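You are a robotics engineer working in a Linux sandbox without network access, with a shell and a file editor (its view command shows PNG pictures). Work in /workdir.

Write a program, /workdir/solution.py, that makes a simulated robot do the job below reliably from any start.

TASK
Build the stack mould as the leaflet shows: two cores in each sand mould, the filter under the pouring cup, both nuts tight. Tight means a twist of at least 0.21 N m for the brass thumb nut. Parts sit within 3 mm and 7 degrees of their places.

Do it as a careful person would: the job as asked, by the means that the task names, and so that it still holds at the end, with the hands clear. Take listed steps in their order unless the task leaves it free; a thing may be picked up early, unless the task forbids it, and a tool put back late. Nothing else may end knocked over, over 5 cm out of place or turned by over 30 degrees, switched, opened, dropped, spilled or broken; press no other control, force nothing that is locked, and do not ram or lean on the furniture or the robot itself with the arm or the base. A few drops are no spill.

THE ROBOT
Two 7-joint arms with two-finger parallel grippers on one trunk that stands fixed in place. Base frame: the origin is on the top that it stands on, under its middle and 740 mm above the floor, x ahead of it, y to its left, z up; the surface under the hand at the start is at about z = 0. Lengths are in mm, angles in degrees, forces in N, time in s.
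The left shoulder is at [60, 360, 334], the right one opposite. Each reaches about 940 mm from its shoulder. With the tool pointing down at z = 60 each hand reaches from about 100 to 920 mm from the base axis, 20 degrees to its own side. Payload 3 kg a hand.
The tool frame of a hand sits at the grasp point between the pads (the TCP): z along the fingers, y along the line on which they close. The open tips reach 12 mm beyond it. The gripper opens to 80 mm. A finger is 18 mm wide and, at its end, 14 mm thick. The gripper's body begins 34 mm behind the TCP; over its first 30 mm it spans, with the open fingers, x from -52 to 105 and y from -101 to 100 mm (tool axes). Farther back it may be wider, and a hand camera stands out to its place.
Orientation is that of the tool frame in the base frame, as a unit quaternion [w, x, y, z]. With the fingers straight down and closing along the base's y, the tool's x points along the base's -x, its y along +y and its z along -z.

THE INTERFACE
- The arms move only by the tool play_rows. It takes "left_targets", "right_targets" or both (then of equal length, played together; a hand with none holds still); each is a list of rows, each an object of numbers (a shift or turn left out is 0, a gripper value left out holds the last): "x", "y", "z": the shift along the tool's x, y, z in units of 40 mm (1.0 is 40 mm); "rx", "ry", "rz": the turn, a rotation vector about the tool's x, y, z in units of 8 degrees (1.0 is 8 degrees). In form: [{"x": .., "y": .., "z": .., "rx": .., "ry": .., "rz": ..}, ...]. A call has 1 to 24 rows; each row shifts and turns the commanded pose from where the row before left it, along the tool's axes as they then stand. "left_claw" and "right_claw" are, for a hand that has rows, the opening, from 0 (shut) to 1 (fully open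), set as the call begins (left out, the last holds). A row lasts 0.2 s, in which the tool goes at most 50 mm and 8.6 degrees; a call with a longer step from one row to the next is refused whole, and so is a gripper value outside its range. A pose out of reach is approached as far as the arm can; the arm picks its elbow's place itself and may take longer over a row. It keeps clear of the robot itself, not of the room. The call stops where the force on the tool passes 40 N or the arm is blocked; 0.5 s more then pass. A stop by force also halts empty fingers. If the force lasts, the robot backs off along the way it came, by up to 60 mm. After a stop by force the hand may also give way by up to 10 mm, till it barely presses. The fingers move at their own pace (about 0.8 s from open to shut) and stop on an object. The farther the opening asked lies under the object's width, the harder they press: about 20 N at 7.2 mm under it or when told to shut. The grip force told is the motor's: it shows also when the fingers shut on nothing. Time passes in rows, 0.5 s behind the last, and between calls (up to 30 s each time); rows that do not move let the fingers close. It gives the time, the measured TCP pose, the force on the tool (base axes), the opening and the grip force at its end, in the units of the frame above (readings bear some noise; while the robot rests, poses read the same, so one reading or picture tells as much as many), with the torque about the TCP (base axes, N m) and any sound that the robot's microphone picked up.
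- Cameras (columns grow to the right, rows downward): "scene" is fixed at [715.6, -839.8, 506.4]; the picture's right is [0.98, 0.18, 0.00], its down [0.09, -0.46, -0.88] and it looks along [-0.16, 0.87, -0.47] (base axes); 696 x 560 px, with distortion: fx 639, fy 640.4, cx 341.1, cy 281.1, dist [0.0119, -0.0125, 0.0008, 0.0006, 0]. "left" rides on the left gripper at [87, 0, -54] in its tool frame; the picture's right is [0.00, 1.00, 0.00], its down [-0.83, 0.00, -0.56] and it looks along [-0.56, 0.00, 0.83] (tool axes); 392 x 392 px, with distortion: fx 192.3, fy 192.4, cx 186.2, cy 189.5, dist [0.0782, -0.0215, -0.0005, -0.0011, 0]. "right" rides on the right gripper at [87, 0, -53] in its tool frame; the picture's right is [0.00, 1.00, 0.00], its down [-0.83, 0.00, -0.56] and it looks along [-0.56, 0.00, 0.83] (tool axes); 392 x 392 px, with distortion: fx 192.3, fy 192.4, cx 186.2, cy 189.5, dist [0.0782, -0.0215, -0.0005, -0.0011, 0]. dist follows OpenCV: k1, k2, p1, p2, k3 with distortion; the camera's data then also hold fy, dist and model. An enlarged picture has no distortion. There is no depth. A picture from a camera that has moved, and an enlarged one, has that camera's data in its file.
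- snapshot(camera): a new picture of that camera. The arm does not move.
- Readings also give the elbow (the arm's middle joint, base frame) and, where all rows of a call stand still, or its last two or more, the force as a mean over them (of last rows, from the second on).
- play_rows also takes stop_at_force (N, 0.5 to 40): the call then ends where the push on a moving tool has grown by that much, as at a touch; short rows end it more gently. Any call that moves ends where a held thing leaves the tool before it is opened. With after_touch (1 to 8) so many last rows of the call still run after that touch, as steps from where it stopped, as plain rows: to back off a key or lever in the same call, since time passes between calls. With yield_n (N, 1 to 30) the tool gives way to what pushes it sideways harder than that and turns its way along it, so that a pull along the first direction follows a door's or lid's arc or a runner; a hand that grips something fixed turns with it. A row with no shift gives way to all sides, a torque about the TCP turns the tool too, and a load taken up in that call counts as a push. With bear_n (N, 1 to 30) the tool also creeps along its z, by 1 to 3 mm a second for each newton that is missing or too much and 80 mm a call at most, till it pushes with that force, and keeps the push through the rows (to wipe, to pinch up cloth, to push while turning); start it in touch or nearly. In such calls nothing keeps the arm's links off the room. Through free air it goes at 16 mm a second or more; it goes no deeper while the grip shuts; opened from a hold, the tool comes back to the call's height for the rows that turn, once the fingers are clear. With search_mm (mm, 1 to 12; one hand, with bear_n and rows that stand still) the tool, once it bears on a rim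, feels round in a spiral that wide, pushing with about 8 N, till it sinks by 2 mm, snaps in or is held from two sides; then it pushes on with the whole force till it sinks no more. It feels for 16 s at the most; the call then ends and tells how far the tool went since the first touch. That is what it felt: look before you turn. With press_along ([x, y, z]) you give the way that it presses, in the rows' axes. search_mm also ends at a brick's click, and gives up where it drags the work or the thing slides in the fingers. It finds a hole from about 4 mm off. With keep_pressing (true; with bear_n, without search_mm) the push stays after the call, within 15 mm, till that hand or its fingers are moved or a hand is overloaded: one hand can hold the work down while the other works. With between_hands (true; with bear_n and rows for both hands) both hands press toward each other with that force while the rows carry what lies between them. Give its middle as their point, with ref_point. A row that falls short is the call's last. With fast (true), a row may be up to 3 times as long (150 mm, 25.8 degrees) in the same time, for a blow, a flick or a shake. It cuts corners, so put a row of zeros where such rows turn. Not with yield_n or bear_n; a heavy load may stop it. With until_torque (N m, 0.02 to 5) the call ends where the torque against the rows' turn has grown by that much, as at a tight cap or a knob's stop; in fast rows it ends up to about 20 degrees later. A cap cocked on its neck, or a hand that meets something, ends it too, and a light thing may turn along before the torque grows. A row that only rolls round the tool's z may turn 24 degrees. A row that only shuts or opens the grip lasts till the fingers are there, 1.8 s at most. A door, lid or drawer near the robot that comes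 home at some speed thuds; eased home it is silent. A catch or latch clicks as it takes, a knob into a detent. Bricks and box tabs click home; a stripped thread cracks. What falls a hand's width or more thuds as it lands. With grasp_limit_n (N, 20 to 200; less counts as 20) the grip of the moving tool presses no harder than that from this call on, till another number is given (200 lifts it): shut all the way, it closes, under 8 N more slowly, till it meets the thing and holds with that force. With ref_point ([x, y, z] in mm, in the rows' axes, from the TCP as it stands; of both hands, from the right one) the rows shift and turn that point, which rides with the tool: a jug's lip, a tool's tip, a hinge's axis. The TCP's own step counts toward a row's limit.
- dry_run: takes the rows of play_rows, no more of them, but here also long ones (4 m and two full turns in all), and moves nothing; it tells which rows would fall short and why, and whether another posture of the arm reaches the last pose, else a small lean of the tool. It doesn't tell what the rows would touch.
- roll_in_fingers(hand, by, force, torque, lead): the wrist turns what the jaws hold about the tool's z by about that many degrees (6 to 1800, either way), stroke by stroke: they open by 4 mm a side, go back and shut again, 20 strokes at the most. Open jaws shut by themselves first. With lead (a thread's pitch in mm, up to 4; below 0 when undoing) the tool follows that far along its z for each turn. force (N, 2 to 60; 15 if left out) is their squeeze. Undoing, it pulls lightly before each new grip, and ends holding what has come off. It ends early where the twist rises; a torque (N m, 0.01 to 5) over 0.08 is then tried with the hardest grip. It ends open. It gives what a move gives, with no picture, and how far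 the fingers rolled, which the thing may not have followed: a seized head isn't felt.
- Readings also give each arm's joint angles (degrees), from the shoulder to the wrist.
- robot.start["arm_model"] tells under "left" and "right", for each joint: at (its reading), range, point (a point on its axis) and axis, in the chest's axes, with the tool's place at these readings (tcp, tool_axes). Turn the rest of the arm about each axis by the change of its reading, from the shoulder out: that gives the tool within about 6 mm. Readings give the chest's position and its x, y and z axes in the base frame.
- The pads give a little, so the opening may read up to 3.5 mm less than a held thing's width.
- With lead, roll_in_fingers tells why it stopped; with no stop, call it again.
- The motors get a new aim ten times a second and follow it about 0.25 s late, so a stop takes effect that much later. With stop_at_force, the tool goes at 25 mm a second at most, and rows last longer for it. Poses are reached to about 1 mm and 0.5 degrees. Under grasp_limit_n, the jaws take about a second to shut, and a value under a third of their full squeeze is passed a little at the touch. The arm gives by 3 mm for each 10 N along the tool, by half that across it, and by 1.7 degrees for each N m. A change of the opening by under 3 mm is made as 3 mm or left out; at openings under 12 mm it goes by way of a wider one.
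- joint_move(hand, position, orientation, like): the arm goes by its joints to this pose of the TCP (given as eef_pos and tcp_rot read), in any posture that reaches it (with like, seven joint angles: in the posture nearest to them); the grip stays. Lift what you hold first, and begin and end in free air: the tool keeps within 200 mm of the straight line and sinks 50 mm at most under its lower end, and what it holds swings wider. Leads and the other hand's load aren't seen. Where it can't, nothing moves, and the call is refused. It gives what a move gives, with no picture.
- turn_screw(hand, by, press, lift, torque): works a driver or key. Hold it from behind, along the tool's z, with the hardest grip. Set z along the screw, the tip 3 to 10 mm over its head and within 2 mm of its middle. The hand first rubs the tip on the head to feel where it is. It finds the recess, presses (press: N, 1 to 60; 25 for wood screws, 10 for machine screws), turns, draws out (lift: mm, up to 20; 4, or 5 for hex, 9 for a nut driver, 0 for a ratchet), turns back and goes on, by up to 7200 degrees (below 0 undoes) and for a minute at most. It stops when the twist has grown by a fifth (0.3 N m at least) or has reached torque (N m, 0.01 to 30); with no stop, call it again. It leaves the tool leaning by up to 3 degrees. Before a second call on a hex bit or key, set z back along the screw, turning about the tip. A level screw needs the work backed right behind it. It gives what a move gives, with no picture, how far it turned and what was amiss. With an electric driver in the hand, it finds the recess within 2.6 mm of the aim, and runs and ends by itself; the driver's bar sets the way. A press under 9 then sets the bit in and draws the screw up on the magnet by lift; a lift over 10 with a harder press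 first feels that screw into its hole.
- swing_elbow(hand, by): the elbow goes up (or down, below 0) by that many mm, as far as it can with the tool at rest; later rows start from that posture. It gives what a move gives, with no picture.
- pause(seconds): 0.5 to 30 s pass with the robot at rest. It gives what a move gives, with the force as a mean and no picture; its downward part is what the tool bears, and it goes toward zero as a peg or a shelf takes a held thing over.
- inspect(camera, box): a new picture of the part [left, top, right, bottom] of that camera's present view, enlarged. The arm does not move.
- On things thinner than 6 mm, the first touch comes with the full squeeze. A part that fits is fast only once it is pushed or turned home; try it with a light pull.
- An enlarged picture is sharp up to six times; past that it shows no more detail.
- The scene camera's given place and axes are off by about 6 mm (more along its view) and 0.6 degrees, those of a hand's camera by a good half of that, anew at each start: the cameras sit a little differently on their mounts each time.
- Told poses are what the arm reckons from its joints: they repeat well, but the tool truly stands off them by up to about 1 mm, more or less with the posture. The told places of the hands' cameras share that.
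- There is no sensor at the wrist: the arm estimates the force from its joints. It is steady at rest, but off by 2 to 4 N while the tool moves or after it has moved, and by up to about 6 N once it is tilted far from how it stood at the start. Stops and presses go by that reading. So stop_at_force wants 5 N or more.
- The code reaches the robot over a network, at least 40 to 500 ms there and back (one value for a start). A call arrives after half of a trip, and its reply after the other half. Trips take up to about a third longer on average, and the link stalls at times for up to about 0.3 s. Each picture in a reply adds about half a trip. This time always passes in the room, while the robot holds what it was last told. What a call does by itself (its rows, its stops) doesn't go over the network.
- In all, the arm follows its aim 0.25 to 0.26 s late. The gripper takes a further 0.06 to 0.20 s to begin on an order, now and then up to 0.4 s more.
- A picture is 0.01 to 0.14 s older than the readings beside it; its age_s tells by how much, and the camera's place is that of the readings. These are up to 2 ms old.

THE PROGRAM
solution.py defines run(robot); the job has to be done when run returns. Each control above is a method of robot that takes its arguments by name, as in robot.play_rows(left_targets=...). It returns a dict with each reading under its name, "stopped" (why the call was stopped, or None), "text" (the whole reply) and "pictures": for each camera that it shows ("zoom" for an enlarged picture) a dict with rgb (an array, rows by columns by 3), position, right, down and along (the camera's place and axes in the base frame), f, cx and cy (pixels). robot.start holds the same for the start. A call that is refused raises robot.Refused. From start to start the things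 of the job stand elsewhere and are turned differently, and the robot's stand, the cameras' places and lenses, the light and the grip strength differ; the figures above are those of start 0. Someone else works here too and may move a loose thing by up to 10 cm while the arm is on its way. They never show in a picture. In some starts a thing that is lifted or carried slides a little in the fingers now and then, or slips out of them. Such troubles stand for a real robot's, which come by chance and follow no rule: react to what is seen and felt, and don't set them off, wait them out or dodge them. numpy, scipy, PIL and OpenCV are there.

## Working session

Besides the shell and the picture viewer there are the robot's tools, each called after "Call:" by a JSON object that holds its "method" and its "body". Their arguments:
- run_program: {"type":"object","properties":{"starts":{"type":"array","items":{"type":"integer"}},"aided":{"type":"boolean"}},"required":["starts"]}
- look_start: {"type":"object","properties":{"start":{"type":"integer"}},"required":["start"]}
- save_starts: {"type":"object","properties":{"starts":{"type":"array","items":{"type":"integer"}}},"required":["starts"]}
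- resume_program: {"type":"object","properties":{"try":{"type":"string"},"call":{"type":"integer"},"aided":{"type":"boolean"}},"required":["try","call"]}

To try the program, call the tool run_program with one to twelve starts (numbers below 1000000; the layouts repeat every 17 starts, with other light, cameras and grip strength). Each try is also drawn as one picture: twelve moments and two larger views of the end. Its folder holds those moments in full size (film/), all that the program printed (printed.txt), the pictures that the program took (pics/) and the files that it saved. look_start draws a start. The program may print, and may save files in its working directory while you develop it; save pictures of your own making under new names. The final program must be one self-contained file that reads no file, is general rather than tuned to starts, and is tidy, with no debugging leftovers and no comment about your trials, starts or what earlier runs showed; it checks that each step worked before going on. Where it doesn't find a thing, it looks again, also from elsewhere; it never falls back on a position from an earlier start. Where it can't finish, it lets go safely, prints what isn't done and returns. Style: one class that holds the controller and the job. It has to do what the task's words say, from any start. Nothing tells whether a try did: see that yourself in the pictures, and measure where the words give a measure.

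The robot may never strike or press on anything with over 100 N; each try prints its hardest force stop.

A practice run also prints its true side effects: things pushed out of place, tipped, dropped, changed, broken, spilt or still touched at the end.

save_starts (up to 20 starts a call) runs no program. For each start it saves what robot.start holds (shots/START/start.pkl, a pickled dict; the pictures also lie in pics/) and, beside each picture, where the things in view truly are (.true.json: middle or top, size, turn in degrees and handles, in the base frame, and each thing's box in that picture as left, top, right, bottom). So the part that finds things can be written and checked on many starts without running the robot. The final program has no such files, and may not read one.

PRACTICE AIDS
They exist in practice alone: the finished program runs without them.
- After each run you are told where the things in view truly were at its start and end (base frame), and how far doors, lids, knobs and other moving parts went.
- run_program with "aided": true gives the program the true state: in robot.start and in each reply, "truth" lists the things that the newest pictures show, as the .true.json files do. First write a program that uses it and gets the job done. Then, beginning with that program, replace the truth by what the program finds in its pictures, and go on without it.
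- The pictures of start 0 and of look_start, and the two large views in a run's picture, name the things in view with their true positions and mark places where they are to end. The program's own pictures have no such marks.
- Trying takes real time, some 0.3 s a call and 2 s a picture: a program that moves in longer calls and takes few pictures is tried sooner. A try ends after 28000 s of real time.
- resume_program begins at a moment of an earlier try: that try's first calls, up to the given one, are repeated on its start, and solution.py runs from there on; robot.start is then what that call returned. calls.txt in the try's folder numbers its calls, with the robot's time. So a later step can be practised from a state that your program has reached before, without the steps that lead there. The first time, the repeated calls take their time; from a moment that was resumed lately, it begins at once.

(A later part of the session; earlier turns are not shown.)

```bash
cd /workdir && cat src/a_head.py src/b_shapes.py src/c_vision.py
```

```text
"""Builds the stack mould as the leaflet shows.

The hand cameras find the parts by colour and measure them by fitting their shapes to the edges in the
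pictures. Each part is measured before it is gripped, in the fingers, and in its place. Grips are chosen by
the room they leave the hand; a part that lies badly is first stood up on a free spot. Lengths are in mm,
angles in degrees, and poses are 4 x 4 matrices in the base frame.
"""
from functools import lru_cache
from itertools import product
from types import SimpleNamespace as Record

import cv2
import numpy as np
from numpy.linalg import inv, norm
from scipy import ndimage
from scipy.spatial.transform import Rotation


# ---------------------------------------------------------------------------------------------- shapes

def shape(boxes=(), cones=(), bores=()):
    """A solid of boxes (x0, x1, y0, y1, z0, z1) and upright cones (x, z0, z1, r0, r1), less bores (as cones)."""
    a = np.linspace(0, 2 * np.pi, 20, endpoint=False)
    hulls = [np.array(list(product(b[:2], b[2:4], b[4:]))) for b in boxes]
    hulls += [np.vstack([np.c_[x + r * np.cos(a), r * np.sin(a), z + 0 * a] for z, r in ((z0, r0), (z1, r1))])
              for x, z0, z1, r0, r1 in cones]
    return Record(boxes=np.reshape(boxes, (-1, 6)), cones=np.reshape(cones, (-1, 5)), bores=np.reshape(bores, (-1, 5)),
                  hulls=hulls, extent=norm(np.ptp(np.vstack(hulls), axis=0)[1:]) / 2)


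def lathe(profile, places=(0,)):
    """The cones of a round body with this profile of (z, radius) points, one body at each x of places."""
    return [(x, z0, z1, r0, r1) for x in places for (z0, r0), (z1, r1) in zip(profile, profile[1:]) if z1 > z0]


def slab(height, bores):
    """One of the long parts that go over the rods."""
    return shape([(-90, 90, -28, 28, 0, height)], bores=bores + lathe([(-1, 4.9), (height + 1, 4.9)], RODS))


RODS, SEATS = (-75, 75), (-37, 37)
ROD_TOP, THREAD_FOOT, BASE_TOP, BOARD_TOP, SEAT_DEPTH, RECESS_DEPTH = 194, 167.5, 17, 10, 14, 6
SHAPES = {
    'base': shape([(-110, 110, -55, 55, 0, BASE_TOP)], lathe([(BASE_TOP, 4), (192.8, 4), (ROD_TOP, 2.9)], RODS)),
    'tips': shape(cones=lathe([(164, 4), (192.8, 4), (ROD_TOP, 2.9)], RODS)),
    'mould': slab(28, lathe([(-1, 6), (29, 6)]) + lathe([(14, 8.35), (20, 8.35), (20, 18), (29, 18)], SEATS)),
    'cover': slab(24, lathe([(-1, 6), (18, 6), (18, 15.5), (25, 15.5)])),
    'plate': slab(8, lathe([(-1, 22.4), (9, 22.4)])),
    'stands': shape([(x - 4, x + 4, -20, 20, -10, 0) for x in (-50, 50)]),
    'core': shape(cones=lathe([(0, 6.5), (1.5, 8), (22.5, 8), (24, 6.5)])),
    'filter': shape(cones=lathe([(0, 14), (1, 15), (17, 15), (18, 14)])),
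    'collar': shape(cones=lathe([(0, 11), (12, 11)]), bores=lathe([(-1, 5.9), (1, 4.7), (11, 4.7), (13, 5.9)])),
    'nut': shape(cones=lathe([(0, 8.5), (4.8, 8.5), (4.8, 14.7), (14.6, 14.3)]),
                 bores=lathe([(-1, 4.4), (16, 4.4)])),
    'cup': shape(cones=lathe([(0, 21), (22, 21), (42, 28), (52, 28)]),
                 bores=lathe([(-1, 16.5), (22, 16.5), (42, 23.5), (53, 23.5)])),
}


def hand_shape(opening):
    """The gripper with its camera and wrist, in the tool frame."""
    w = opening / 2
    boxes = [(-21, 21, -102, 102, -65, -34), (-32, 32, -102, 102, -107, -55), (-52, -30, -16, 16, -87, -47),
             (30, 58, -5, 5, -112, -78), (58, 73, -5, 5, -100, -70), (73, 96, -5, 5, -96, -62),
             (76, 110, -14, 14, -83, -55), (88, 104, -14, 14, -55, -47)]
    for y0, y1, z0, z1, x in ((w, w + 14, -8, 12, 9), (w + 3, w + 21, -20, -8, 10), (w + 6, w + 28, -36, -20, 11)):
        boxes += [(-x, x, y0, y1, z0, z1), (-x, x, -y1, -y0, z0, z1)]
    return shape(boxes, [(0, -270, -107, 48, 46)])


# -------------------------------------------------------------------------------------------- geometry

def frame(place=(0, 0, 0), axes=np.eye(3)):
    pose = np.eye(4)
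    pose[:3, :3], pose[:3, 3] = axes, place
    return pose


def turn(vector):
    """Rotation matrix of a rotation vector in radians."""
    return Rotation.from_rotvec(vector).as_matrix()


def spin(yaw):
    return frame(axes=turn([0, 0, np.radians(yaw)]))


def pitch(tilt):
    return frame(axes=turn([0, np.radians(tilt), 0]))


def rolled(angle):
    return frame(axes=turn([np.radians(angle), 0, 0]))


def turned_to(pose, axis):
    """A pose's axes, turned the shortest way till its z lies along an axis."""
    normal = np.cross(pose[:3, 2], axis)
    return turn(unit(normal) * np.arctan2(norm(normal), pose[:3, 2] @ axis)) @ pose[:3, :3]


def raised(pose, by):
    return frame((0, 0, by)) @ pose


def halfway(a, b):
    return frame((a[:3, 3] + b[:3, 3]) / 2, Rotation.from_matrix([a[:3, :3], b[:3, :3]]).mean().as_matrix())


def carry(pose, points):
    return np.asarray(points, float) @ pose[:3, :3].T + pose[:3, 3]


def unit(v):
    return v / (norm(v, axis=-1, keepdims=True) + 1e-12)


def heading(v):
    return np.degrees(np.arctan2(v[1], v[0]))


def lean(pose):
    """Angle between a pose's z axis and the vertical."""
    return np.degrees(np.arccos(np.clip(pose[2, 2], -1, 1)))


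def distance(solid, points):
    """Signed distance of points, given in a solid's own frame, from its surface."""
    def nearest(gaps):
        outside = np.sqrt(sum(np.maximum(g, 0) ** 2 for g in gaps))
        return (outside + np.minimum(np.maximum.reduce(gaps), 0)).min(axis=1, initial=1e6)

    def cones(c):
        radius = c[:, 3] + (c[:, 4] - c[:, 3]) * np.clip((z - c[:, 1]) / (c[:, 2] - c[:, 1]), 0, 1)
        return nearest([np.hypot(x - c[:, 0], y) - radius, np.maximum(c[:, 1] - z, z - c[:, 2])]) if len(c) else 1e6

    x, y, z = points.T[:, :, None]
    b = solid.boxes
    boxes = nearest([np.maximum(b[:, 2 * k] - v, v - b[:, 2 * k + 1]) for k, v in enumerate((x, y, z))]) if len(b) else 1e6
    return np.maximum(np.minimum(boxes, cones(solid.cones)), -cones(solid.bores))


def contours(solid, eye):
    """Points and directions along a solid's edges and along its outline as seen from eye, in its own frame."""
    points, ways = [], []

    def line(a, b):
        a, b = np.array(a, float), np.array(b, float)
        count = int(np.clip(norm(b - a) / 1.5, 1, 30))
        points.append(a + (b - a) * (np.arange(count)[:, None] + 0.5) / count)
        ways.append(np.tile(unit(b - a), (count, 1)))

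    for box in solid.boxes:
        for k, corner in product(range(3), product((0, 1), repeat=3)):
            if not corner[k]:
                line(*[[box[2 * i] if not (corner[i] or (i == k and end)) else box[2 * i + 1] for i in range(3)]
                       for end in (0, 1)])
    for x, z0, z1, r0, r1 in solid.cones:
        reach = np.hypot(eye[0] - x, eye[1]) + 1e-9
        cosine = (r0 + (r1 - r0) * (eye[2] - z0) / (z1 - z0)) / reach
        if abs(cosine) < 1:
            for a in np.arctan2(eye[1], eye[0] - x) + np.arccos(cosine) * np.array([-1, 1]):
                line((x + r0 * np.cos(a), r0 * np.sin(a), z0), (x + r1 * np.cos(a), r1 * np.sin(a), z1))
    top = max([*solid.boxes[:, 5], *solid.cones[:, 2]])
    rings = {(x, z, np.interp(z, (z0, z1), (r0, r1)))
             for x, z0, z1, r0, r1 in [*solid.cones, *solid.bores] for z in (max(z0, 0), min(z1, top))}
    for x, z, r in sorted(rings):
        a = np.linspace(0, 2 * np.pi, int(np.clip(4 * r, 16, 40)), endpoint=False)
        points.append(np.c_[x + r * np.cos(a), r * np.sin(a), np.full_like(a, z)])
        ways.append(np.c_[-np.sin(a), np.cos(a), 0 * a])
    points, ways = np.vstack(points), np.vstack(ways)
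    real = np.abs(distance(solid, points)) < 0.3
    return points[real], ways[real]


def unobstructed(points, eye, things):
    """Which points can be seen from eye past the things, found by stepping along each line of sight."""
    ways, far = unit(eye - points), norm(eye - points, axis=1)
    seen = np.ones(len(points), bool)
    for thing in things:
        inward = inv(thing.pose)
        starts, steps = carry(inward, points), ways @ inward[:3, :3].T
        gone, live = np.full(len(points), 0.8), np.flatnonzero(seen)
        for k in range(24):
            gap = distance(thing.solid, starts[live] + gone[live, None] * steps[live])
            seen[live[gap < -0.12]] = False
            gone[live] += np.maximum(gap, 0.6 + 0.25 * k)
            live = live[(gap >= -0.12) & (gone[live] < far[live] - 30)]
            if not len(live):
                break
    return seen


HEIGHT = {kind: max([*s.boxes[:, 5], *s.cones[:, 2]]) for kind, s in SHAPES.items()}
EDGE_CONTRAST = 6
LONG, SYMMETRIC = ('base', 'mould', 'cover', 'plate'), ('core', 'collar', 'filter')


def part(kind, pose):
    return Record(kind=kind, solid=SHAPES[kind], pose=pose, score=0, studied=False)


def middle(thing):
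    return carry(thing.pose, (0, 0, HEIGHT[thing.kind] / 2))


def corners(thing):
    return carry(thing.pose, np.vstack(thing.solid.hulls))


def underside(thing):
    return corners(thing)[:, 2].min()


def alike(kind):
    """The kinds that look like this one from afar."""
    return SYMMETRIC if kind in SYMMETRIC else (kind,)


# ---------------------------------------------------------------------------------------------- vision

def told_camera(picture):
    axes = Rotation.from_matrix(np.c_[picture['right'], picture['down'], picture['along']])
    return frame(picture['position'], axes.as_matrix())


def camera_of(view):
    """Where the camera stood for a view: as told, with the correction found for its mount."""
    return view.tool @ view.correction @ view.mount


def project(view, points):
    local = carry(inv(camera_of(view)), points)
    depth = np.maximum(local[..., 2:], 1)
    return view.f * local[..., :2] / depth + view.centre, depth[..., 0]


def sample(image, pixels):
    return cv2.remap(image, np.float32(pixels), None, cv2.INTER_LINEAR, borderMode=cv2.BORDER_REPLICATE)


def find_edges(thing, view, others, span):
    """Looks for picture edges up to span mm to either side of each visible contour point of a thing."""
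    eye = camera_of(view)[:3, 3]
    local, ways = contours(thing.solid, carry(inv(thing.pose), eye))
    points = carry(thing.pose, local)
    pixels, depth = project(view, points)
    along = project(view, points + 0.5 * ways @ thing.pose[:3, :3].T)[0] - pixels
    keep = np.flatnonzero((np.abs(pixels - view.image.shape[0] / 2) < view.image.shape[0] / 2 - 4).all(axis=1)
                          & (depth > 30) & (norm(along, axis=1) > 0.12 * view.f / depth))
    keep = keep[unobstructed(points[keep], eye, [thing, view.gripper, *view.screens, *others])]
    if len(keep) < 4:
        return None
    pixels, along, scale = pixels[keep], unit(along[keep]), view.f / depth[keep]
    across = along @ [[0, 1], [-1, 0]]
    half = int(np.clip(span * np.median(scale), 3, 45)) + 2
    offsets = np.arange(-half, half + 1)
    line = pixels[:, None] + offsets[:, None] * across[:, None]
    profile = sum(sample(view.image, line + s * along[:, None]) for s in (-1.5, 0, 1.5)) / 3
    slope = norm(profile[:, 2:] - profile[:, :-2], axis=2)
    before, peak, after = slope[:, :-2], slope[:, 1:-1], slope[:, 2:]
    strength = (peak > before) * (peak >= after) * peak ** 3 / (peak ** 3 + EDGE_CONTRAST ** 3)
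    where = offsets[2:-2] + 0.5 * (after - before) / np.maximum(2 * peak - before - after, 1e-3).clip(min=np.abs(after - before))
    return Record(view=view, local=local[keep], pixels=pixels, across=across, scale=scale, where=where, strength=strength)


def fit(thing, views, slack, span, others=(), calibrate=False):
    """Moves a thing so that its contours meet the edges in the views; returns the share that do, per view.

    slack tells how far it may turn (degrees) and shift (mm) about and along the base's axes. With calibrate,
    the correction of the views' camera mount is found along with it.
    """
    slack = np.r_[np.radians(slack[:3]), slack[3:], np.array([0.01] * 3 + [5] * 3) * calibrate] + 1e-6
    moved, support = np.zeros(12), np.zeros(len(views))
    for width in [span / 3 ** k for k in range(3) if span / 3 ** k > 1.5] + [1.3]:
        edges = [find_edges(thing, view, others, 1.5 * width) for view in views]
        for blur in np.geomspace(0.7 * width, 0.2 * width, 5):
            pivot = middle(thing)
            matrix, vector = np.diag(slack ** -2), -moved / slack ** 2
            for k, e in enumerate(edges):
                if e is None:
                    continue
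                points, camera = carry(thing.pose, e.local), camera_of(e.view)
                pixels, depth = project(e.view, points)
                gaps = e.where - ((pixels - e.pixels) * e.across).sum(axis=1, keepdims=True)
                sigma = np.maximum(blur * e.scale, 0.7)
                pull = e.strength * np.exp(-0.5 * (gaps / sigma[:, None]) ** 2)
                total = pull.sum(axis=1)
                support[k] = np.mean(np.minimum(total, 1))
                inward = -((pixels - e.view.centre) * e.across).sum(axis=1)
                push = np.c_[e.view.f * e.across, inward] @ camera[:3, :3].T / depth[:, None]
                tool = e.view.tool
                jacobian = np.c_[np.cross(points - pivot, push), push,
                                 -np.cross(points - tool[:3, 3], push) @ tool[:3, :3], -push @ tool[:3, :3]]
                weight = 0.1 / (sigma ** 2 * (total + 0.15))
                matrix += (jacobian.T * (weight * total)) @ jacobian
                vector += jacobian.T @ (weight * (pull * gaps).sum(axis=1))
            step = np.linalg.solve(matrix, vector)
            moved += step
            thing.pose = frame(pivot + step[3:6], turn(step[:3])) @ frame(-pivot) @ thing.pose
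            if calibrate:
                views[0].correction[:] = frame(step[9:], turn(step[6:9])) @ views[0].correction
    return support
```

```bash
cd /workdir && cat src/d_survey.py
```

```text
# Colours as (log red/green, log blue/green), once the table has been brought to its own entry.
COLOURS = {'table': (-0.22, -0.03), 'board': (0.08, -0.07), 'grey': (-0.02, 0.03), 'white': (9, 9),
           'mould': (0.08, -0.31), 'cover': (0.35, -0.15), 'plate': (-0.17, 0.3), 'nut': (0.23, -0.78), 'cup': (0.6, -0.58)}
LABEL, COVERED = {name: k + 1 for k, name in enumerate(COLOURS)}, 10
LOOKS = {'base': ('grey',), 'mould': ('mould',), 'cover': ('cover',), 'plate': ('plate',), 'core': ('white', 'grey'),
         'filter': ('white', 'grey'), 'collar': ('white', 'grey'), 'nut': ('nut', 'mould'), 'cup': ('cup', 'cover', 'nut', 'mould')}
MAP_CORNER, MAP_SIZE = np.array([0, -700]), (1100, 1500)
LEAFLET_TOP, BIN_RIM, BIN_TOP, PILE_TOP = 280, 77, 105, 40


def tint(image):
    """Two colour ratios and the brightness of each pixel, as logarithms."""
    r, g, b = cv2.split(np.log(cv2.GaussianBlur(image, (0, 0), 1) + 8))
    return np.dstack([r - g, b - g, g])


def colour_cast(views):
    """How far a camera's colours are off, judged by the green table."""
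    pixels = np.vstack([tint(v.image)[::4, ::4, :2].reshape(-1, 2) for v in views])
    return np.median(pixels[(pixels[:, 0] < -0.13) & (pixels[:, 0] + pixels[:, 1] < -0.14)], axis=0) - COLOURS['table']


def label(view, cast):
    """The nearest of COLOURS for each pixel, or 0 on the gripper; greys that outshine the ground count as white."""
    t = tint(view.image)
    labels = 1 + np.argmin([(t[..., 0] - cast[0] - a) ** 2 + (t[..., 1] - cast[1] - b) ** 2 for a, b in COLOURS.values()], axis=0)
    board, grey = labels == LABEL['board'], labels == LABEL['grey']
    if board.any():
        labels[board & (t[..., 0] < np.median(t[board, 0]) - 0.04)] = LABEL['grey']
    ground = np.r_[t[labels == LABEL['table'], 2], t[board, 2] + 0.45, np.median(t[..., 2])]
    labels[(grey | board) & (t[..., 2] > np.median(ground) + 0.15)] = LABEL['white']
    return np.uint8(labels) * (1 - silhouette(view.gripper, view))


def silhouette(thing, view):
    """The pixels that a thing covers in a view."""
    mask = np.zeros(view.image.shape[:2], np.uint8)
    for hull in thing.solid.hulls:
        pixels, depth = project(view, carry(thing.pose, hull))
        if (depth > 5).sum() > 2:
            cv2.fillConvexPoly(mask, np.int32(16 * cv2.convexHull(np.float32(pixels[depth > 5]))), 1, shift=4)
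    return mask


def cut_out(view, thing, size=80):
    """A small square view round a thing, whose image tells which pixels have that thing's colours."""
    pixel, depth = project(view, middle(thing))
    scale = size * depth / view.f / (2.6 * thing.solid.extent + 20)
    warp = np.c_[scale * np.eye(2), size / 2 - scale * pixel]
    labels = cv2.warpAffine(view.labels, warp, (size, size), flags=cv2.INTER_NEAREST)
    mask = ndimage.binary_fill_holes(np.isin(labels, [LABEL[name] for name in LOOKS[thing.kind]]))
    return Record(**{**vars(view), 'f': view.f * scale, 'centre': (view.centre - pixel) * scale + size / 2,
                     'image': np.float32(np.where(labels > 0, mask, 0.5))})


def likeness(thing, cut, play=0):
    """How well a thing's colours fill its silhouette and end there, and the best shift of up to play pixels."""
    inside = silhouette(thing, cut)
    round_it = cv2.dilate(inside, disc(3)) - inside
    template = np.float32(inside / max(inside.sum(), 1) - round_it / max(round_it.sum(), 1))
    _, score, _, where = cv2.minMaxLoc(cv2.matchTemplate(np.pad(cut.image, play), template, cv2.TM_CCORR))
    return score, np.array(where) - play


def showing(thing, views):
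    """Those of the views that have a thing in the picture, the fullest first."""
    def share(view):
        pixels, depth = project(view, corners(thing))
        return np.mean((np.abs(pixels - len(view.image) / 2) < len(view.image) / 2).all(axis=1) & (depth > 30))

    return sorted((view for view in views if share(view) > (0.2 if thing.kind in LONG else 0.6)), key=share, reverse=True)


def axis_turns():
    """Turns that point the z axis all round, about 20 degrees apart; the first leaves it upright."""
    return [turn(np.radians(tip) * np.array([np.cos(a), np.sin(a), 0])) for tip in range(0, 181, 18)
            for a in np.linspace(0, 2 * np.pi, max(1, round(18 * np.sin(np.radians(tip)))), endpoint=False)]


def recognise(kind, place, views, level, others):
    """The best pose for a round part near a place, as a thing with its score: first by colour, then by edges.

    It is taken to stand on the level, on either end; without one, it is tried at all angles and at any height.
    """
    def centred(axes):
        return part(kind, frame(place, axes) @ frame((0, 0, -HEIGHT[kind] / 2)))

    def matched(axes):
        guess, weights = centred(axes), np.array([1e-4, 1e-4, 0.01 if loose else 100])
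        matrix, vector = np.diag(weights), weights * (place + [0, 0, 0 if loose else level - underside(guess)])
        for cut in cuts:
            score, shift = likeness(guess, cut, 12)
            camera = camera_of(cut)
            ray = unit(camera[:3, :3] @ [*(project(cut, place)[0] + shift - cut.centre), cut.f])
            across = max(score, 0) ** 2 * (np.eye(3) - np.outer(ray, ray))
            matrix, vector, guess.score = matrix + across, vector + across @ camera[:3, 3], guess.score + score
        guess.pose[:3, 3] += np.linalg.solve(matrix, vector) - place
        return guess

    loose, cuts = level is None, [cut_out(view, centred(np.eye(3))) for view in views]
    turns = [axes for axes in axis_turns() if (kind not in SYMMETRIC or axes[2, 2] > -0.01) and (loose or abs(axes[2, 2]) > 0.99)]
    guesses = sorted(map(matched, turns), key=lambda g: -g.score)[:5]
    for guess in guesses:
        support = fit(guess, views, (12, 12, 12, 3, 3, 3) if loose else (0, 0, 0, 3, 3, 0.2), 2.5, others)
        guess.score = (np.mean(support) + np.mean([likeness(guess, cut)[0] for cut in cuts])) / 2 - 0.05 * loose
    return max(guesses, key=lambda g: g.score)


def from_above(views, z, known=()):
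    """Lays the views' labels on the level z, as a map of 1 mm cells; where a known thing shows, it is COVERED."""
    out = np.zeros(MAP_SIZE, np.uint8)
    for view in views:
        labels = view.labels.copy()
        labels[cv2.dilate(sum((silhouette(thing, view) for thing in known), 0 * labels), disc(2)) > 0] = COVERED
        cells = np.array([[0, 1, MAP_CORNER[0]], [1, 0, MAP_CORNER[1]], [0, 0, z], [0, 0, 1]])
        lens = np.array([[view.f, 0, view.centre[0]], [0, view.f, view.centre[1]], [0, 0, 1]])
        cv2.warpPerspective(labels, lens @ inv(camera_of(view))[:3] @ cells, MAP_SIZE[::-1], out,
                            cv2.INTER_NEAREST | cv2.WARP_INVERSE_MAP, cv2.BORDER_TRANSPARENT)
    return out


def disc(radius):
    return cv2.getStructuringElement(cv2.MORPH_ELLIPSE, (2 * radius + 1,) * 2)


def opened(mask, radius):
    return cv2.morphologyEx(np.uint8(mask), cv2.MORPH_OPEN, disc(radius)) > 0


def rectangles(mask, length, width):
    """Poses on the level 0 at which a rectangle of this size fills a map's mask and little lies round it."""
    coarse = cv2.resize(np.float32(mask), None, fx=0.2, fy=0.2, interpolation=cv2.INTER_AREA)
    x, y = 5 * np.mgrid[-29:30, -29:30]
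    yaws, scores = np.arange(0, 180, 5), []
    for a in np.radians(yaws):
        beyond = np.maximum(np.abs(x * np.cos(a) + y * np.sin(a)) - length / 2, np.abs(y * np.cos(a) - x * np.sin(a)) - width / 2)
        inside, round_it = beyond < -1, (beyond > 3) & (beyond < 18)
        scores.append(cv2.filter2D(coarse, -1, np.float32(inside / inside.sum() - round_it / round_it.sum())))
    best = np.max(scores, axis=0)
    peaks = np.argwhere((best == ndimage.maximum_filter(best, 9)) & (best > 0.4))
    return [frame((*(MAP_CORNER + 5 * p + 2), 0)) @ spin(yaws[np.argmax([s[tuple(p)] for s in scores])]) for p in peaks]


def spots(mask, ground, smallest, largest):
    """Middles of the patches of a map's mask that have about the right area and lie on the ground."""
    count, patches, stats, middles = cv2.connectedComponentsWithStats(np.uint8(mask))
    for k in range(1, count):
        left, top, w, h, area = stats[k]
        if smallest < area < largest and max(w, h) < 2.2 * np.sqrt(largest):
            window = np.s_[max(top - 12, 0):top + h + 12, max(left - 12, 0):left + w + 12]
            if ground[window][patches[window] != k].mean() > 0.35:
                yield MAP_CORNER + middles[k][::-1]


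def past_table(stations):
    """Map of how far each cell lies past the table's far edge, which is the longest edge of all that is green."""
    green = opened(np.any([from_above(views, 0) == LABEL['table'] for views in stations], axis=0), 5)
    patches = ndimage.label(cv2.dilate(np.uint8(green), np.ones((61, 61))))[0]
    green &= patches == np.bincount(patches[green]).argmax()
    outline = cv2.approxPolyDP(cv2.convexHull(np.int32(np.argwhere(green))), 4, True)[:, 0]
    outward = (np.roll(outline, -1, axis=0) - outline) @ [[0, -1], [1, 0]]
    edge = np.argmax(norm(outward, axis=1) * (unit(outward)[:, 0] > 0.3))
    return (np.moveaxis(np.indices(MAP_SIZE), 0, 2) - outline[edge]) @ unit(outward[edge])


def draw_heights(heights, things):
    """Raises a map of heights to the tops of things."""
    hulls = [carry(thing.pose, hull) for thing in things for hull in thing.solid.hulls]
    tops = np.zeros_like(heights)
    for hull in sorted(hulls, key=lambda h: h[:, 2].max()):
        outline = cv2.convexHull(np.float32(hull[:, :2] - MAP_CORNER))[:, 0, ::-1]
        cv2.fillConvexPoly(tops, np.int32(16 * outline), hull[:, 2].max(), shift=4)
    return np.maximum(heights, tops)


def height_at(heights, points):
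    cells = np.clip(np.int32(np.asarray(points)[..., :2] - MAP_CORNER + 0.5), 0, np.array(MAP_SIZE) - 1)
    return heights[cells[..., 0], cells[..., 1]]


def footprint(things):
    return draw_heights(np.zeros(MAP_SIZE, np.float32), things) > 0


def bounding_box(mask):
    """The smallest rectangle round a map's mask, as a mask."""
    outline = cv2.boxPoints(cv2.minAreaRect(cv2.findNonZero(np.uint8(mask))))
    return cv2.fillConvexPoly(np.zeros(MAP_SIZE, np.uint8), np.int32(16 * outline), 1, shift=4) > 0


def bench_heights(stations, past, long_parts):
    """Map of the height of all that is no part: the boards under the long parts, the bin, the shirts and the leaflet."""
    maps = [from_above(views, 0, long_parts) for views in stations]
    has = {name: np.any([m == k for m in maps], axis=0) for name, k in LABEL.items()}
    heights = np.zeros(MAP_SIZE, np.float32)
    brown = opened(np.any([from_above(views, BOARD_TOP) == LABEL['board'] for views in stations], axis=0) & (past < 0), 4)
    under = footprint([t for t in long_parts if t.kind != 'base'])
    patches = ndimage.label(cv2.dilate(np.uint8(brown | under), disc(3)))[0]
    for k in np.unique(patches[under]):
        if (brown & (patches == k)).sum() > 10000:
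            heights[bounding_box(brown & (patches == k))] = BOARD_TOP
    other = np.any([(m > 0) & (m != COVERED) for m in maps], axis=0) & ~opened(has['table'], 2) & (heights == 0) & ~under & (past < 0)
    patches, count = ndimage.label(opened(other, 32))
    for patch in (patches == k + 1 for k in range(count)):
        patch |= (cv2.dilate(np.uint8(patch), disc(14)) > 0) & bounding_box(patch) & other
        if (has['nut'] | has['cup'])[patch].mean() < 0.1:
            behind_foot = np.cumsum(patch[::-1], axis=0)[::-1][patch]
            heights[patch] = np.minimum(60 + 2.1 * behind_foot, LEAFLET_TOP)
        else:
            whole = cv2.fillConvexPoly(np.uint8(patch), cv2.convexHull(cv2.findNonZero(np.uint8(patch))), 1)
            top = PILE_TOP if has['nut'][patch].mean() > 0.75 else BIN_TOP
            heights = np.maximum(heights, whole * np.minimum(BIN_RIM + 0.6 * cv2.distanceTransform(whole, cv2.DIST_L2, 3), top))
    return draw_heights(heights, [part('stands', t.pose) for t in long_parts if t.kind == 'plate' and t.pose[2, 3] > BOARD_TOP + 5])


def along_sight(views, place, level, z):
    """The point at height z that the views from one station show where a place on a level would be."""
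    eye = camera_of(views[0])[:3, 3]
    return eye + (np.r_[place[:2], level] - eye) * (eye[2] - z) / (eye[2] - level)


def long_sightings(kinds, views, zone, known):
    """What looks like a long part of these kinds in the views from one station, as things with rough poses."""
    seen = from_above(views, 20, known)
    for kind in kinds:
        foot, top = {'base': (0, 15), 'mould': (10, 30), 'cover': (10, 28), 'plate': (20, 26)}[kind]
        for pose in rectangles((seen == LABEL[LOOKS[kind][0]]) & zone, *2 * SHAPES[kind].boxes[0, [1, 3]]):
            yield part(kind, frame((*along_sight(views, pose[:, 3], 20, top)[:2], foot), pose[:3, :3]))


def round_sightings(views, zone, known, floor):
    """What looks like a round part on a floor in the views from one station, as (the kinds it may be, its middle)."""
    seen = from_above(views, floor + 10, [t for t in known if floor == BOARD_TOP or t.kind not in LONG])
    has = {name: (seen == k) & zone for name, k in LABEL.items()}
    ground, neutral = has['table'] | has['board'] | (seen == COVERED) | (floor > BOARD_TOP), has['grey'] | has['white']
    white = cv2.morphologyEx(np.uint8(has['white']), cv2.MORPH_CLOSE, disc(4))
    for kinds, mask, smallest, largest in ((('cup',), opened(has['cup'], 1), 700, 5000), (('nut',), opened(has['nut'], 2), 200, 1200),
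                                           (SYMMETRIC, opened(white, 4), 90, 1200), (SYMMETRIC, opened(neutral, 5), 150, 1400)):
        for place in spots(mask, ground, smallest, largest):
            yield kinds, along_sight(views, place, floor + 10, floor - 3 + 0.55 * HEIGHT[kinds[0]])


def vacant(thing, others):
    """Whether a thing does not stand in the place of one of the others."""
    points = carry(thing.pose, [(x, 0, HEIGHT[thing.kind] / 2) for x in ((-60, 0, 60) if thing.kind in LONG else (0,))])
    return all(distance(t.solid, carry(inv(t.pose), points)).min() > 4
               and (t.kind in LONG or norm(middle(thing) - middle(t)) > 0.6 * t.solid.extent) for t in others)


def sure(thing):
    """Whether a far view is enough to go by for a thing."""
    if thing.kind in LONG:
        return thing.score > 0.55
    return lean(thing.pose) < 0.1 and thing.score > (0.56 if thing.kind in SYMMETRIC else 0.45)


def find_long_parts(stations, zone, known):
    """The loose long parts, besides the known things, that the views from several stations bear out."""
    guesses = [thing for views in stations for thing in long_sightings(LONG[1:], views, zone, known)]
    for thing in guesses:
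        seen = showing(thing, sum(stations, []))
        fit(thing, seen, (0, 0, 5, 8, 8, 0), 9)
        thing.score = np.mean(sorted(fit(thing, seen, (6, 6, 3, 4, 4, 4.2), 4))[-2:] or 0)
    found = []
    for thing in sorted(guesses, key=lambda t: -t.score):
        if thing.score > 0.2 and vacant(thing, known + found):
            found.append(thing)
    return found


def locate(thing, views, others):
    """The best pose for a long part near its rough one; unless that fits well, it is tried propped up on something."""
    tries = []
    for rise, tip, roll in ((0, 0, 0), (10, 0, 0), (-10, 0, 0), (24, 0, 0), (12, 9, 0), (12, -9, 0), (10, 0, 25), (10, 0, -25)):
        tries.append(part(thing.kind, raised(thing.pose, rise) @ pitch(tip) @ rolled(roll)))
        fit(tries[-1], views, (4, 3, 10, 10, 10, 4), 13, others)
        tries[-1].score = np.mean(fit(tries[-1], views, (5, 5, 3, 3, 3, 3), 4, others))
        if tries[-1].score > 0.62:
            break
    return max(tries, key=lambda t: t.score)


def identify(kinds, place, views, ground, others=(), enough=0.62):
    """The likeliest round part of these kinds near a place; tipped poses are tried unless a standing one scores enough."""
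    levels = {0, BOARD_TOP} if place[2] < 60 else set()
    if height_at(ground, place) > BOARD_TOP or not levels:
        levels.add(height_at(ground, place))
    standing = [recognise(kind, place, views, level, others) for kind in kinds for level in levels]
    for thing in standing:
        ring = middle(thing) + [(5, 0, 0), (-5, 0, 0), (0, 5, 0), (0, -5, 0)]
        thing.score -= min(abs(height_at(ground, ring) - underside(thing)).min(), 10) / 40
    best = max(standing, key=lambda t: t.score)
    if best.score > enough:
        return best
    return max([best] + [recognise(kind, place, views, None, others) for kind in kinds], key=lambda t: t.score)


def find_round_parts(stations, zone, floor, ground, known):
    """The round parts on a floor, besides the known things, that the views from several stations bear out."""
    found, tried = [], []
    for kinds, place in [guess for views in stations for guess in round_sightings(views, zone, known, floor)]:
        guess = part(kinds[0], frame(place - (0, 0, HEIGHT[kinds[0]] / 2)))
        if not vacant(guess, known + found) or any(norm(place - p) < 4 for p in tried):
            continue
        tried.append(place)
        seen = [view for views in stations for view in showing(guess, views)[:1]]
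        if seen:
            thing = identify(kinds, place, sorted(seen, key=lambda v: norm(camera_of(v)[:3, 3] - place))[:3], ground)
            if thing.score > 0.36 and vacant(thing, known + found):
                found.append(thing)
    return found
```

```bash
cd /workdir && cat src/e_plan.py
```

```text
# -------------------------------------------------------------------------------------------- planning

SIDE = {'right': -1, 'left': 1}
SHOULDER = {hand: np.array([60, 360 * side, 334]) for hand, side in SIDE.items()}
UPPER_ARM, FOREARM, WRIST_BACK, WRIST_OFFSET, NEAREST = 327, 393, 207, 88, 215
BOWL = 62 * np.array([axes[:, 2] for axes in axis_turns() if axes[2, 2] < 0.01])
DOWN = frame(axes=np.diag([-1.0, 1, -1]))
MARGINS = (1, 3, 5, 7, 11, 17)

# How each kind is held: the width between the pads, their opening round it, and the squeeze. For long parts also
# where the wall of a hollow can be pinched, and how thick it is. For round parts how far down the finger tips may
# go in its place, the height of its waist, and how far it may lean and still settle upright.
GRIPS = {
    'mould': Record(width=58, opening=68, squeeze=200, hollow=37, wall=12.4),
    'cover': Record(width=56, opening=70, squeeze=200, hollow=0, wall=15.4),
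    'plate': Record(width=56, opening=70, squeeze=200, hollow=0, wall=7.5),
    'core': Record(width=16, opening=28, squeeze=20, floor=15.5, waist=16, lean=20),
    'filter': Record(width=30, opening=43, squeeze=20, floor=8, waist=11, lean=35),
    'collar': Record(width=22, opening=34, squeeze=20, floor=2, waist=8, lean=35),
    'nut': Record(width=29, opening=42, squeeze=20, floor=3, waist=11, lean=30),
    'cup': Record(width=56, opening=70, squeeze=20, floor=38, waist=46, lean=15),
}


@lru_cache
def hand_points(opening):
    """Points on the faces of the fingers and on those of the rest of the hand, in the tool frame."""
    solid, fingers, body = hand_shape(opening), [], []
    for box in solid.boxes:
        group, step = (fingers, 4) if box[5] > -30 else (body, 8)
        group += product(*[np.linspace(a, b, int((b - a) / step) + 2) for a, b in box.reshape(3, 2)])
    (_, z0, z1, radius, _), = solid.cones
    body += [(radius * np.cos(a), radius * np.sin(a), z) for a in np.radians(range(0, 360, 10)) for z in np.arange(z1, z0, -12)]
    return [np.float32(points[distance(solid, points) > -0.5]) for points in (np.array(fingers), np.array(body))]


def skin(kind):
    """Points all over a part, in its own frame."""
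    hull = np.vstack(SHAPES[kind].hulls)
    return np.float32(list(product(*[np.linspace(a, b, int((b - a) / 15) + 2) for a, b in zip(hull.min(axis=0), hull.max(axis=0))])))


def yaw_of(hand, poses):
    """The tool's turn about the vertical, and how far that is from the middle of the wrist's range."""
    neutral = heading((poses[..., :3, 3] - SHOULDER[hand]).T) - 45 * SIDE[hand]
    twist = (heading(poses[..., :3, 1].T) - 90 - neutral + 180) % 360 - 180
    return neutral + twist, twist


def arm_joints(hand, poses, swivel=0):
    """For tool poses, with the elbow up or swivelled from there: the elbow, the wrist, and the way from the tool's axis to the wrist."""
    along, shoulder, swivel = poses[:, :3, 2], SHOULDER[hand], np.radians(swivel)
    back, elbow = poses[:, :3, 3] - WRIST_BACK * along, shoulder + (0, 0, 200)
    wrist = back
    for _ in range(3):
        offset = unit(np.cross(along, np.cross(elbow - wrist, along)))
        wrist = back + WRIST_OFFSET * offset
        span, way = norm(wrist - shoulder, axis=1, keepdims=True), unit(wrist - shoulder)
        foot = np.clip((span ** 2 + UPPER_ARM ** 2 - FOREARM ** 2) / (2 * span), -UPPER_ARM, UPPER_ARM)
        up = unit((0, 0, 1) - way * way[:, 2:])
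        elbow = shoulder + foot * way + np.sqrt(UPPER_ARM ** 2 - foot ** 2) * (np.cos(swivel) * up + np.sin(swivel) * np.cross(way, up))
    return elbow, wrist, offset


def forearm(hand, poses, swivel):
    """Points on the underside of the forearm, which bulges inward at the wrist, as the elbow swivels either way."""
    balls = []
    for angle in (-swivel, 0, swivel):
        elbow, wrist, offset = arm_joints(hand, poses, angle)
        upward, inward = unit(elbow - wrist), -SIDE[hand] * np.cross(poses[:, :3, 2], offset)
        balls += [wrist - 25 * offset] + [wrist + a * upward + b * inward for a, b in ((0, 80), (70, 70), (140, 40), (210, 0))]
    return np.float32(np.concatenate([ball[:, None] + BOWL for ball in balls], axis=1))


def strain(hand, poses):
    """How hard each tool pose is for the arm (inf: too hard)."""
    elbow, wrist, offset = arm_joints(hand, poses)
    along, out = poses[:, :3, 2], wrist - SHOULDER[hand]
    roll = np.degrees(np.arctan2(-(offset * poses[:, :3, 1]).sum(axis=1), (offset * poses[:, :3, 0]).sum(axis=1)))
    twist = np.maximum(np.abs(yaw_of(hand, poses)[1]), np.abs((180 - roll + 45 * SIDE[hand]) % 360 - 180))
    askew = np.degrees(np.arccos(np.clip((np.cross(along, offset) * unit(np.cross(elbow - wrist, out))).sum(axis=1), -1, 1)))
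    span, across = norm(out, axis=1), np.maximum(-poses[:, 1, 3] * SIDE[hand], 0)
    near = np.minimum(norm(out[:, :2], axis=1), norm(wrist[:, :2], axis=1) + 60)
    strains = (twist / 140) ** 4 + (askew / 60) ** 2 + np.exp((span - 705) / 12) + np.exp((255 - near) / 25) + (across / 120) ** 2
    return np.where((twist > 150) | (askew > 85) | (span > 714) | (near < NEAREST) | (across > 250), np.inf, strains)


def clear_of_robot():
    """Map of the places that lie far enough from the trunk and the shoulders for a hand to get there."""
    cells = np.moveaxis(np.indices(MAP_SIZE), 0, 2) + MAP_CORNER
    return np.all([norm(cells - place[:2], axis=2) > 125 for place in (np.zeros(2), *SHOULDER.values())], axis=0)


def widened(heights):
    """A map of heights, widened by each of the MARGINS."""
    maps = [heights]
    for radius in np.diff([0, *MARGINS]):
        maps.append(cv2.dilate(maps[-1], disc(int(radius))))
    return maps[1:]


def lack(heights, poses, points):
    """How far each pose has to rise for its points to be over a map of heights."""
    points = points @ np.float32(poses[:, :3, :3].transpose(0, 2, 1)) + np.float32(poses[:, None, :3, 3])
    return (height_at(heights, points) - points[..., 2]).max(axis=1)


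def lift_needed(hand, poses, opening, room, level, swivel=12):
    """How far each tool pose has to rise to keep the margin of a level; the fingers may come nearer."""
    (fingers, body), arm = hand_points(opening), forearm(hand, poses, swivel)
    rest = np.maximum(lack(room[level], poses, body), (height_at(room[max(level, 3)], arm) - arm[..., 2]).max(axis=1))
    return np.maximum(rest + MARGINS[level], lack(room[max(level - 1, 0)], poses, fingers) + 0.5)


def cost(hand, poses, opening, room):
    """How bad each tool pose is, by the arm's strain, the hand's slant and the room round it; inf rules it out."""
    slant, roll = np.degrees(np.arccos(np.clip(-poses[:, 2, 2], -1, 1))), np.abs(poses[:, 2, 1])
    costs = np.where((slant < 56) & (roll < 0.35), strain(hand, poses) + (slant / 45) ** 2 + (roll / 0.2) ** 2, np.inf)
    live, margins = np.flatnonzero(np.isfinite(costs)), np.full(len(poses), 1e-9)
    for level in range(1, len(MARGINS)):
        if len(live):
            live = live[lift_needed(hand, poses[live], opening, room, level) <= 0]
            margins[live] = MARGINS[level]
    return np.where(margins > 1, costs + 12 / margins, np.inf)


def between(hand, start, goal, step, swing=8.0):
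    """Tool poses from start to goal, at most step mm and swing degrees apart, turning the way the wrist allows."""
    yaws = [yaw_of(hand, pose)[0] for pose in (start, goal)]
    first, last = [(spin(-yaw) @ pose)[:3, :3] for yaw, pose in zip(yaws, (start, goal))]
    tip, shift = Rotation.from_matrix(last @ first.T).as_rotvec(), goal[:3, 3] - start[:3, 3]
    count = 1 + int(max(norm(shift) / step, norm(np.degrees(tip) + [0, 0, yaws[1] - yaws[0]]) / swing))
    return [frame(start[:3, 3] + k * shift, spin(np.interp(k, (0, 1), yaws))[:3, :3] @ turn(k * tip) @ first)
            for k in np.arange(1, count + 1) / count]


def rows_through(poses):
    """The rows of play_rows that lead from the first pose through the others."""
    steps = [inv(a) @ b for a, b in zip(poses, poses[1:])]
    return [dict(zip(('x', 'y', 'z', 'rx', 'ry', 'rz'),
                     map(float, [*s[:3, 3] / 40, *np.degrees(Rotation.from_matrix(s[:3, :3]).as_rotvec()) / 8]))) for s in steps]


def pinch(height, tilt):
    """The tool's pose in a round part's frame, when the pads meet it at this height and lean by tilt."""
    return frame((0, 0, height)) @ pitch(tilt) @ DOWN @ frame((0, 0, -5))


def placing_grips(kind):
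    """Tool poses in a part's frame with which it can be put in its place, each with a cost of its own."""
    if kind == 'mould':
        return [(frame((-8, 1.8 * side, 29.5)) @ rolled(-12 * side) @ DOWN, 0) for side in (-1, 1)]
    if kind in LONG:
        height, offsets = (20, (0, 20, -20)) if kind == 'cover' else (13.5, (0, 25, -25, 50, -50, 62, -62))
        return [(frame((x, 0, height + 0.12 * abs(tilt))) @ pitch(tilt) @ DOWN, abs(x) / 40 + abs(tilt) / 30)
                for x, tilt in product(offsets, (-15, 0, 10, 20, 30))]
    tilts = np.radians([0] if kind == 'nut' else [-24, -16, -8, 0, 7, 14, 21, 28, 36, 45])
    return [(pinch(GRIPS[kind].floor + 7 * np.cos(a) + 9 * abs(np.sin(a)), np.degrees(a)), 0) for a in tilts]


def turned(pose, grip, kind):
    """The tool poses that a grip gives on a part, one for each way that the part can be turned and look the same."""
    return np.array([pose @ spin(yaw) @ grip for yaw in range(0, 360, 180 if kind in LONG else 6)])


def either_end(thing):
    """A part's pose and, if it may go either way up, the same pose reversed."""
    reverse = thing.pose @ frame((0, 0, HEIGHT[thing.kind])) @ pitch(180)
    return [thing.pose, reverse] if thing.kind in SYMMETRIC else [thing.pose]


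def shunned(poses, tried):
    """Extra cost of tool poses for being like ones that were tried in vain."""
    return sum(3 * np.exp(-norm((poses - pose)[:, :3] * (2, 2, 2, 0.04), axis=(1, 2)) ** 2) for pose in tried)


def direct_plans(hand, thing, goal, room, goal_room, tried):
    """Ways to take a part straight to the goal, each with the part's pose and the tool's poses there and at the goal."""
    hold = GRIPS[thing.kind]
    for pose, (grip, extra) in product(either_end(thing), placing_grips(thing.kind)):
        picks, places = turned(pose, grip, thing.kind), turned(goal, grip, thing.kind)
        costs = (cost(hand, picks, hold.opening, room) + shunned(picks, tried))[:, None] + extra
        if np.isfinite(costs).any():
            costs = costs + cost(hand, places, hold.opening, goal_room) + shunned(places, tried)
            costs += np.abs(yaw_of(hand, picks)[0][:, None] - yaw_of(hand, places)[0]) / 250
            for i, j in zip(*np.unravel_index(np.argsort(costs, axis=None)[:2], costs.shape)):
                if np.isfinite(costs[i, j]):
                    yield Record(cost=costs[i, j], hand=hand, pose=pose, pick=picks[i], place=places[j], final=True,
                                 width=hold.width, opening=hold.opening)


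def sliding_plans(hand, thing, room, tried):
    """Ways to draw a long part, pinched by the wall of a hollow, to where there is room to grip it."""
    kind, hold, body = thing.kind, GRIPS[thing.kind], skin(thing.kind) * np.float32((0.97, 0.9, 1))
    ways = np.array(list(product(range(-60, 61, 30), range(-60, 61, 10), [0]))) @ thing.pose[:3, :3].T * (1, 1, 0)
    blocked = np.max([lack(room[0], np.array([frame(k * way) for way in ways]) @ thing.pose, body) for k in (0.33, 0.67, 1)], axis=0)
    borne = height_at(room[0], middle(thing) + 1.3 * ways) >= height_at(room[0], middle(thing))
    ways = ways[(blocked < max(lack(room[0], thing.pose[None], body)[0], 0) + 3) & borne & (norm(ways, axis=1) > 1)]
    if not len(ways):
        return
    shifts = np.array([frame(way) for way in ways])
    later = np.min([cost(hand, shifts @ pick, hold.opening, room) + extra for grip, extra in placing_grips(kind)
                    for pick in turned(thing.pose, grip, kind)], axis=0) + norm(ways, axis=1) / 30
    for x, side, tilt in product({-hold.hollow, hold.hollow}, (-1, 1), (0, 12)):
        for pick in turned(thing.pose, frame((x, side * (28 - hold.wall / 2), HEIGHT[kind] + 8)) @ pitch(tilt) @ DOWN, kind):
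            costs = cost(hand, np.r_[[pick], shifts @ pick], hold.wall + 12, room)
            costs = costs[0] + shunned(pick[None], tried) + costs[1:] + later
            if np.isfinite(costs.min()):
                yield Record(cost=costs.min(), hand=hand, pose=thing.pose, pick=pick, place=shifts[costs.argmin()] @ pick,
                             final=False, width=hold.wall, opening=hold.wall + 12)


def free_spots(hand, near, room, past):
    """Some flat, free places on the bench within easy reach, near a given one."""
    low, high = cv2.erode(room[-1], np.ones((25, 25))), cv2.dilate(room[-1], np.ones((25, 25)))
    flat = (high == low) & (high <= BOARD_TOP) & (cv2.erode(room[0], np.ones((51, 51))) == high) & (past < -70)
    places = 40 * np.argwhere(flat[::40, ::40]) + MAP_CORNER
    out = norm(places - SHOULDER[hand][:2], axis=1)
    places = places[(out > 330) & (out < 680) & (places[:, 0] > 200) & (np.abs(places[:, 1] - SHOULDER[hand][1]) < 380)]
    places = places[np.argsort(norm(places - near[:2], axis=1))][:24:3]
    return np.c_[places, height_at(high, places)]


def resting_poses(hand, kind, grip, opening, places, room, tried):
    """The best tool pose to set down a round part held with a grip on one of the places, with its cost.

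    The part is to settle upright; failing that, it is laid on its side to be taken anew.
    """
    best, grip = (np.inf, None), spin(90 - heading(grip[:3, int(abs(grip[2, 1]) < 0.7)])) @ grip
    for tilt in [t for t in (0, 8, -8, 14, -14, 20, -20, 28, -28, 35, -35) if abs(t) <= GRIPS[kind].lean] + [90, -90]:
        lying = raised(pitch(tilt), -underside(part(kind, pitch(tilt))))
        if (lying @ grip)[2, 2] < -0.55 and len(places):
            lying = raised(lying, np.clip(lack(np.zeros(MAP_SIZE, np.uint8), (lying @ grip)[None], hand_points(0)[0])[0] + 1, 0, 3))
            poses = np.array([frame(place) @ spin(yaw) @ lying @ grip for place in places for yaw in range(0, 360, 30)])
            costs = cost(hand, poses, opening, room) + shunned(poses, tried) + min(2.5 * (tilt / GRIPS[kind].lean) ** 2, 15)
            best = min(best, (costs.min(), poses[costs.argmin()]), key=lambda option: option[0])
    return best


def staging_plans(hand, thing, room, past, tried):
    """Ways to move a round part that lies badly to a free place; one on its side may also be taken by its ends."""
    kind, hold, places = thing.kind, GRIPS[thing.kind], free_spots(hand, middle(thing), room, past)
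    grips = [(pose, pinch(hold.waist, tilt) @ frame((x, 0, 0)), hold.width)
             for pose, x in product(either_end(thing), (0, -5, 5)) for tilt in range(-180, 180, 12 if x else 4)]
    grips += [(thing.pose, frame((0, 0, HEIGHT[kind] / 2)) @ rolled(side) @ frame((x, 0, -5)), HEIGHT[kind])
              for side, x in product((-90, 90), (-5, 0, 5))]
    for pose, grip, width in grips:
        picks, opening = turned(pose, grip, kind), hold.opening - hold.width + width
        picks = picks[(picks[:, 2, 2] < -0.55) & (np.abs(picks[:, 2, 1]) < 0.35)]
        if len(picks):
            lifts = np.clip(lack(room[2], picks, hand_points(opening)[0]) + 1.2, 0, 6)
            picks[:, 2, 3] += lifts
            aside = abs((inv(grip) @ (0, 0, hold.waist, 1))[0])
            costs = cost(hand, picks, opening, room) + lifts / 8 + aside / 2.5 + shunned(picks, tried)
            if np.isfinite(costs.min()):
                pick = picks[costs.argmin()]
                extra, place = resting_poses(hand, kind, inv(pose) @ pick, opening, places, room, tried)
                if np.isfinite(extra):
                    yield Record(cost=costs.min() + extra, hand=hand, pose=pose, pick=pick, place=place, final=False,
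                                 width=width, opening=opening)
```

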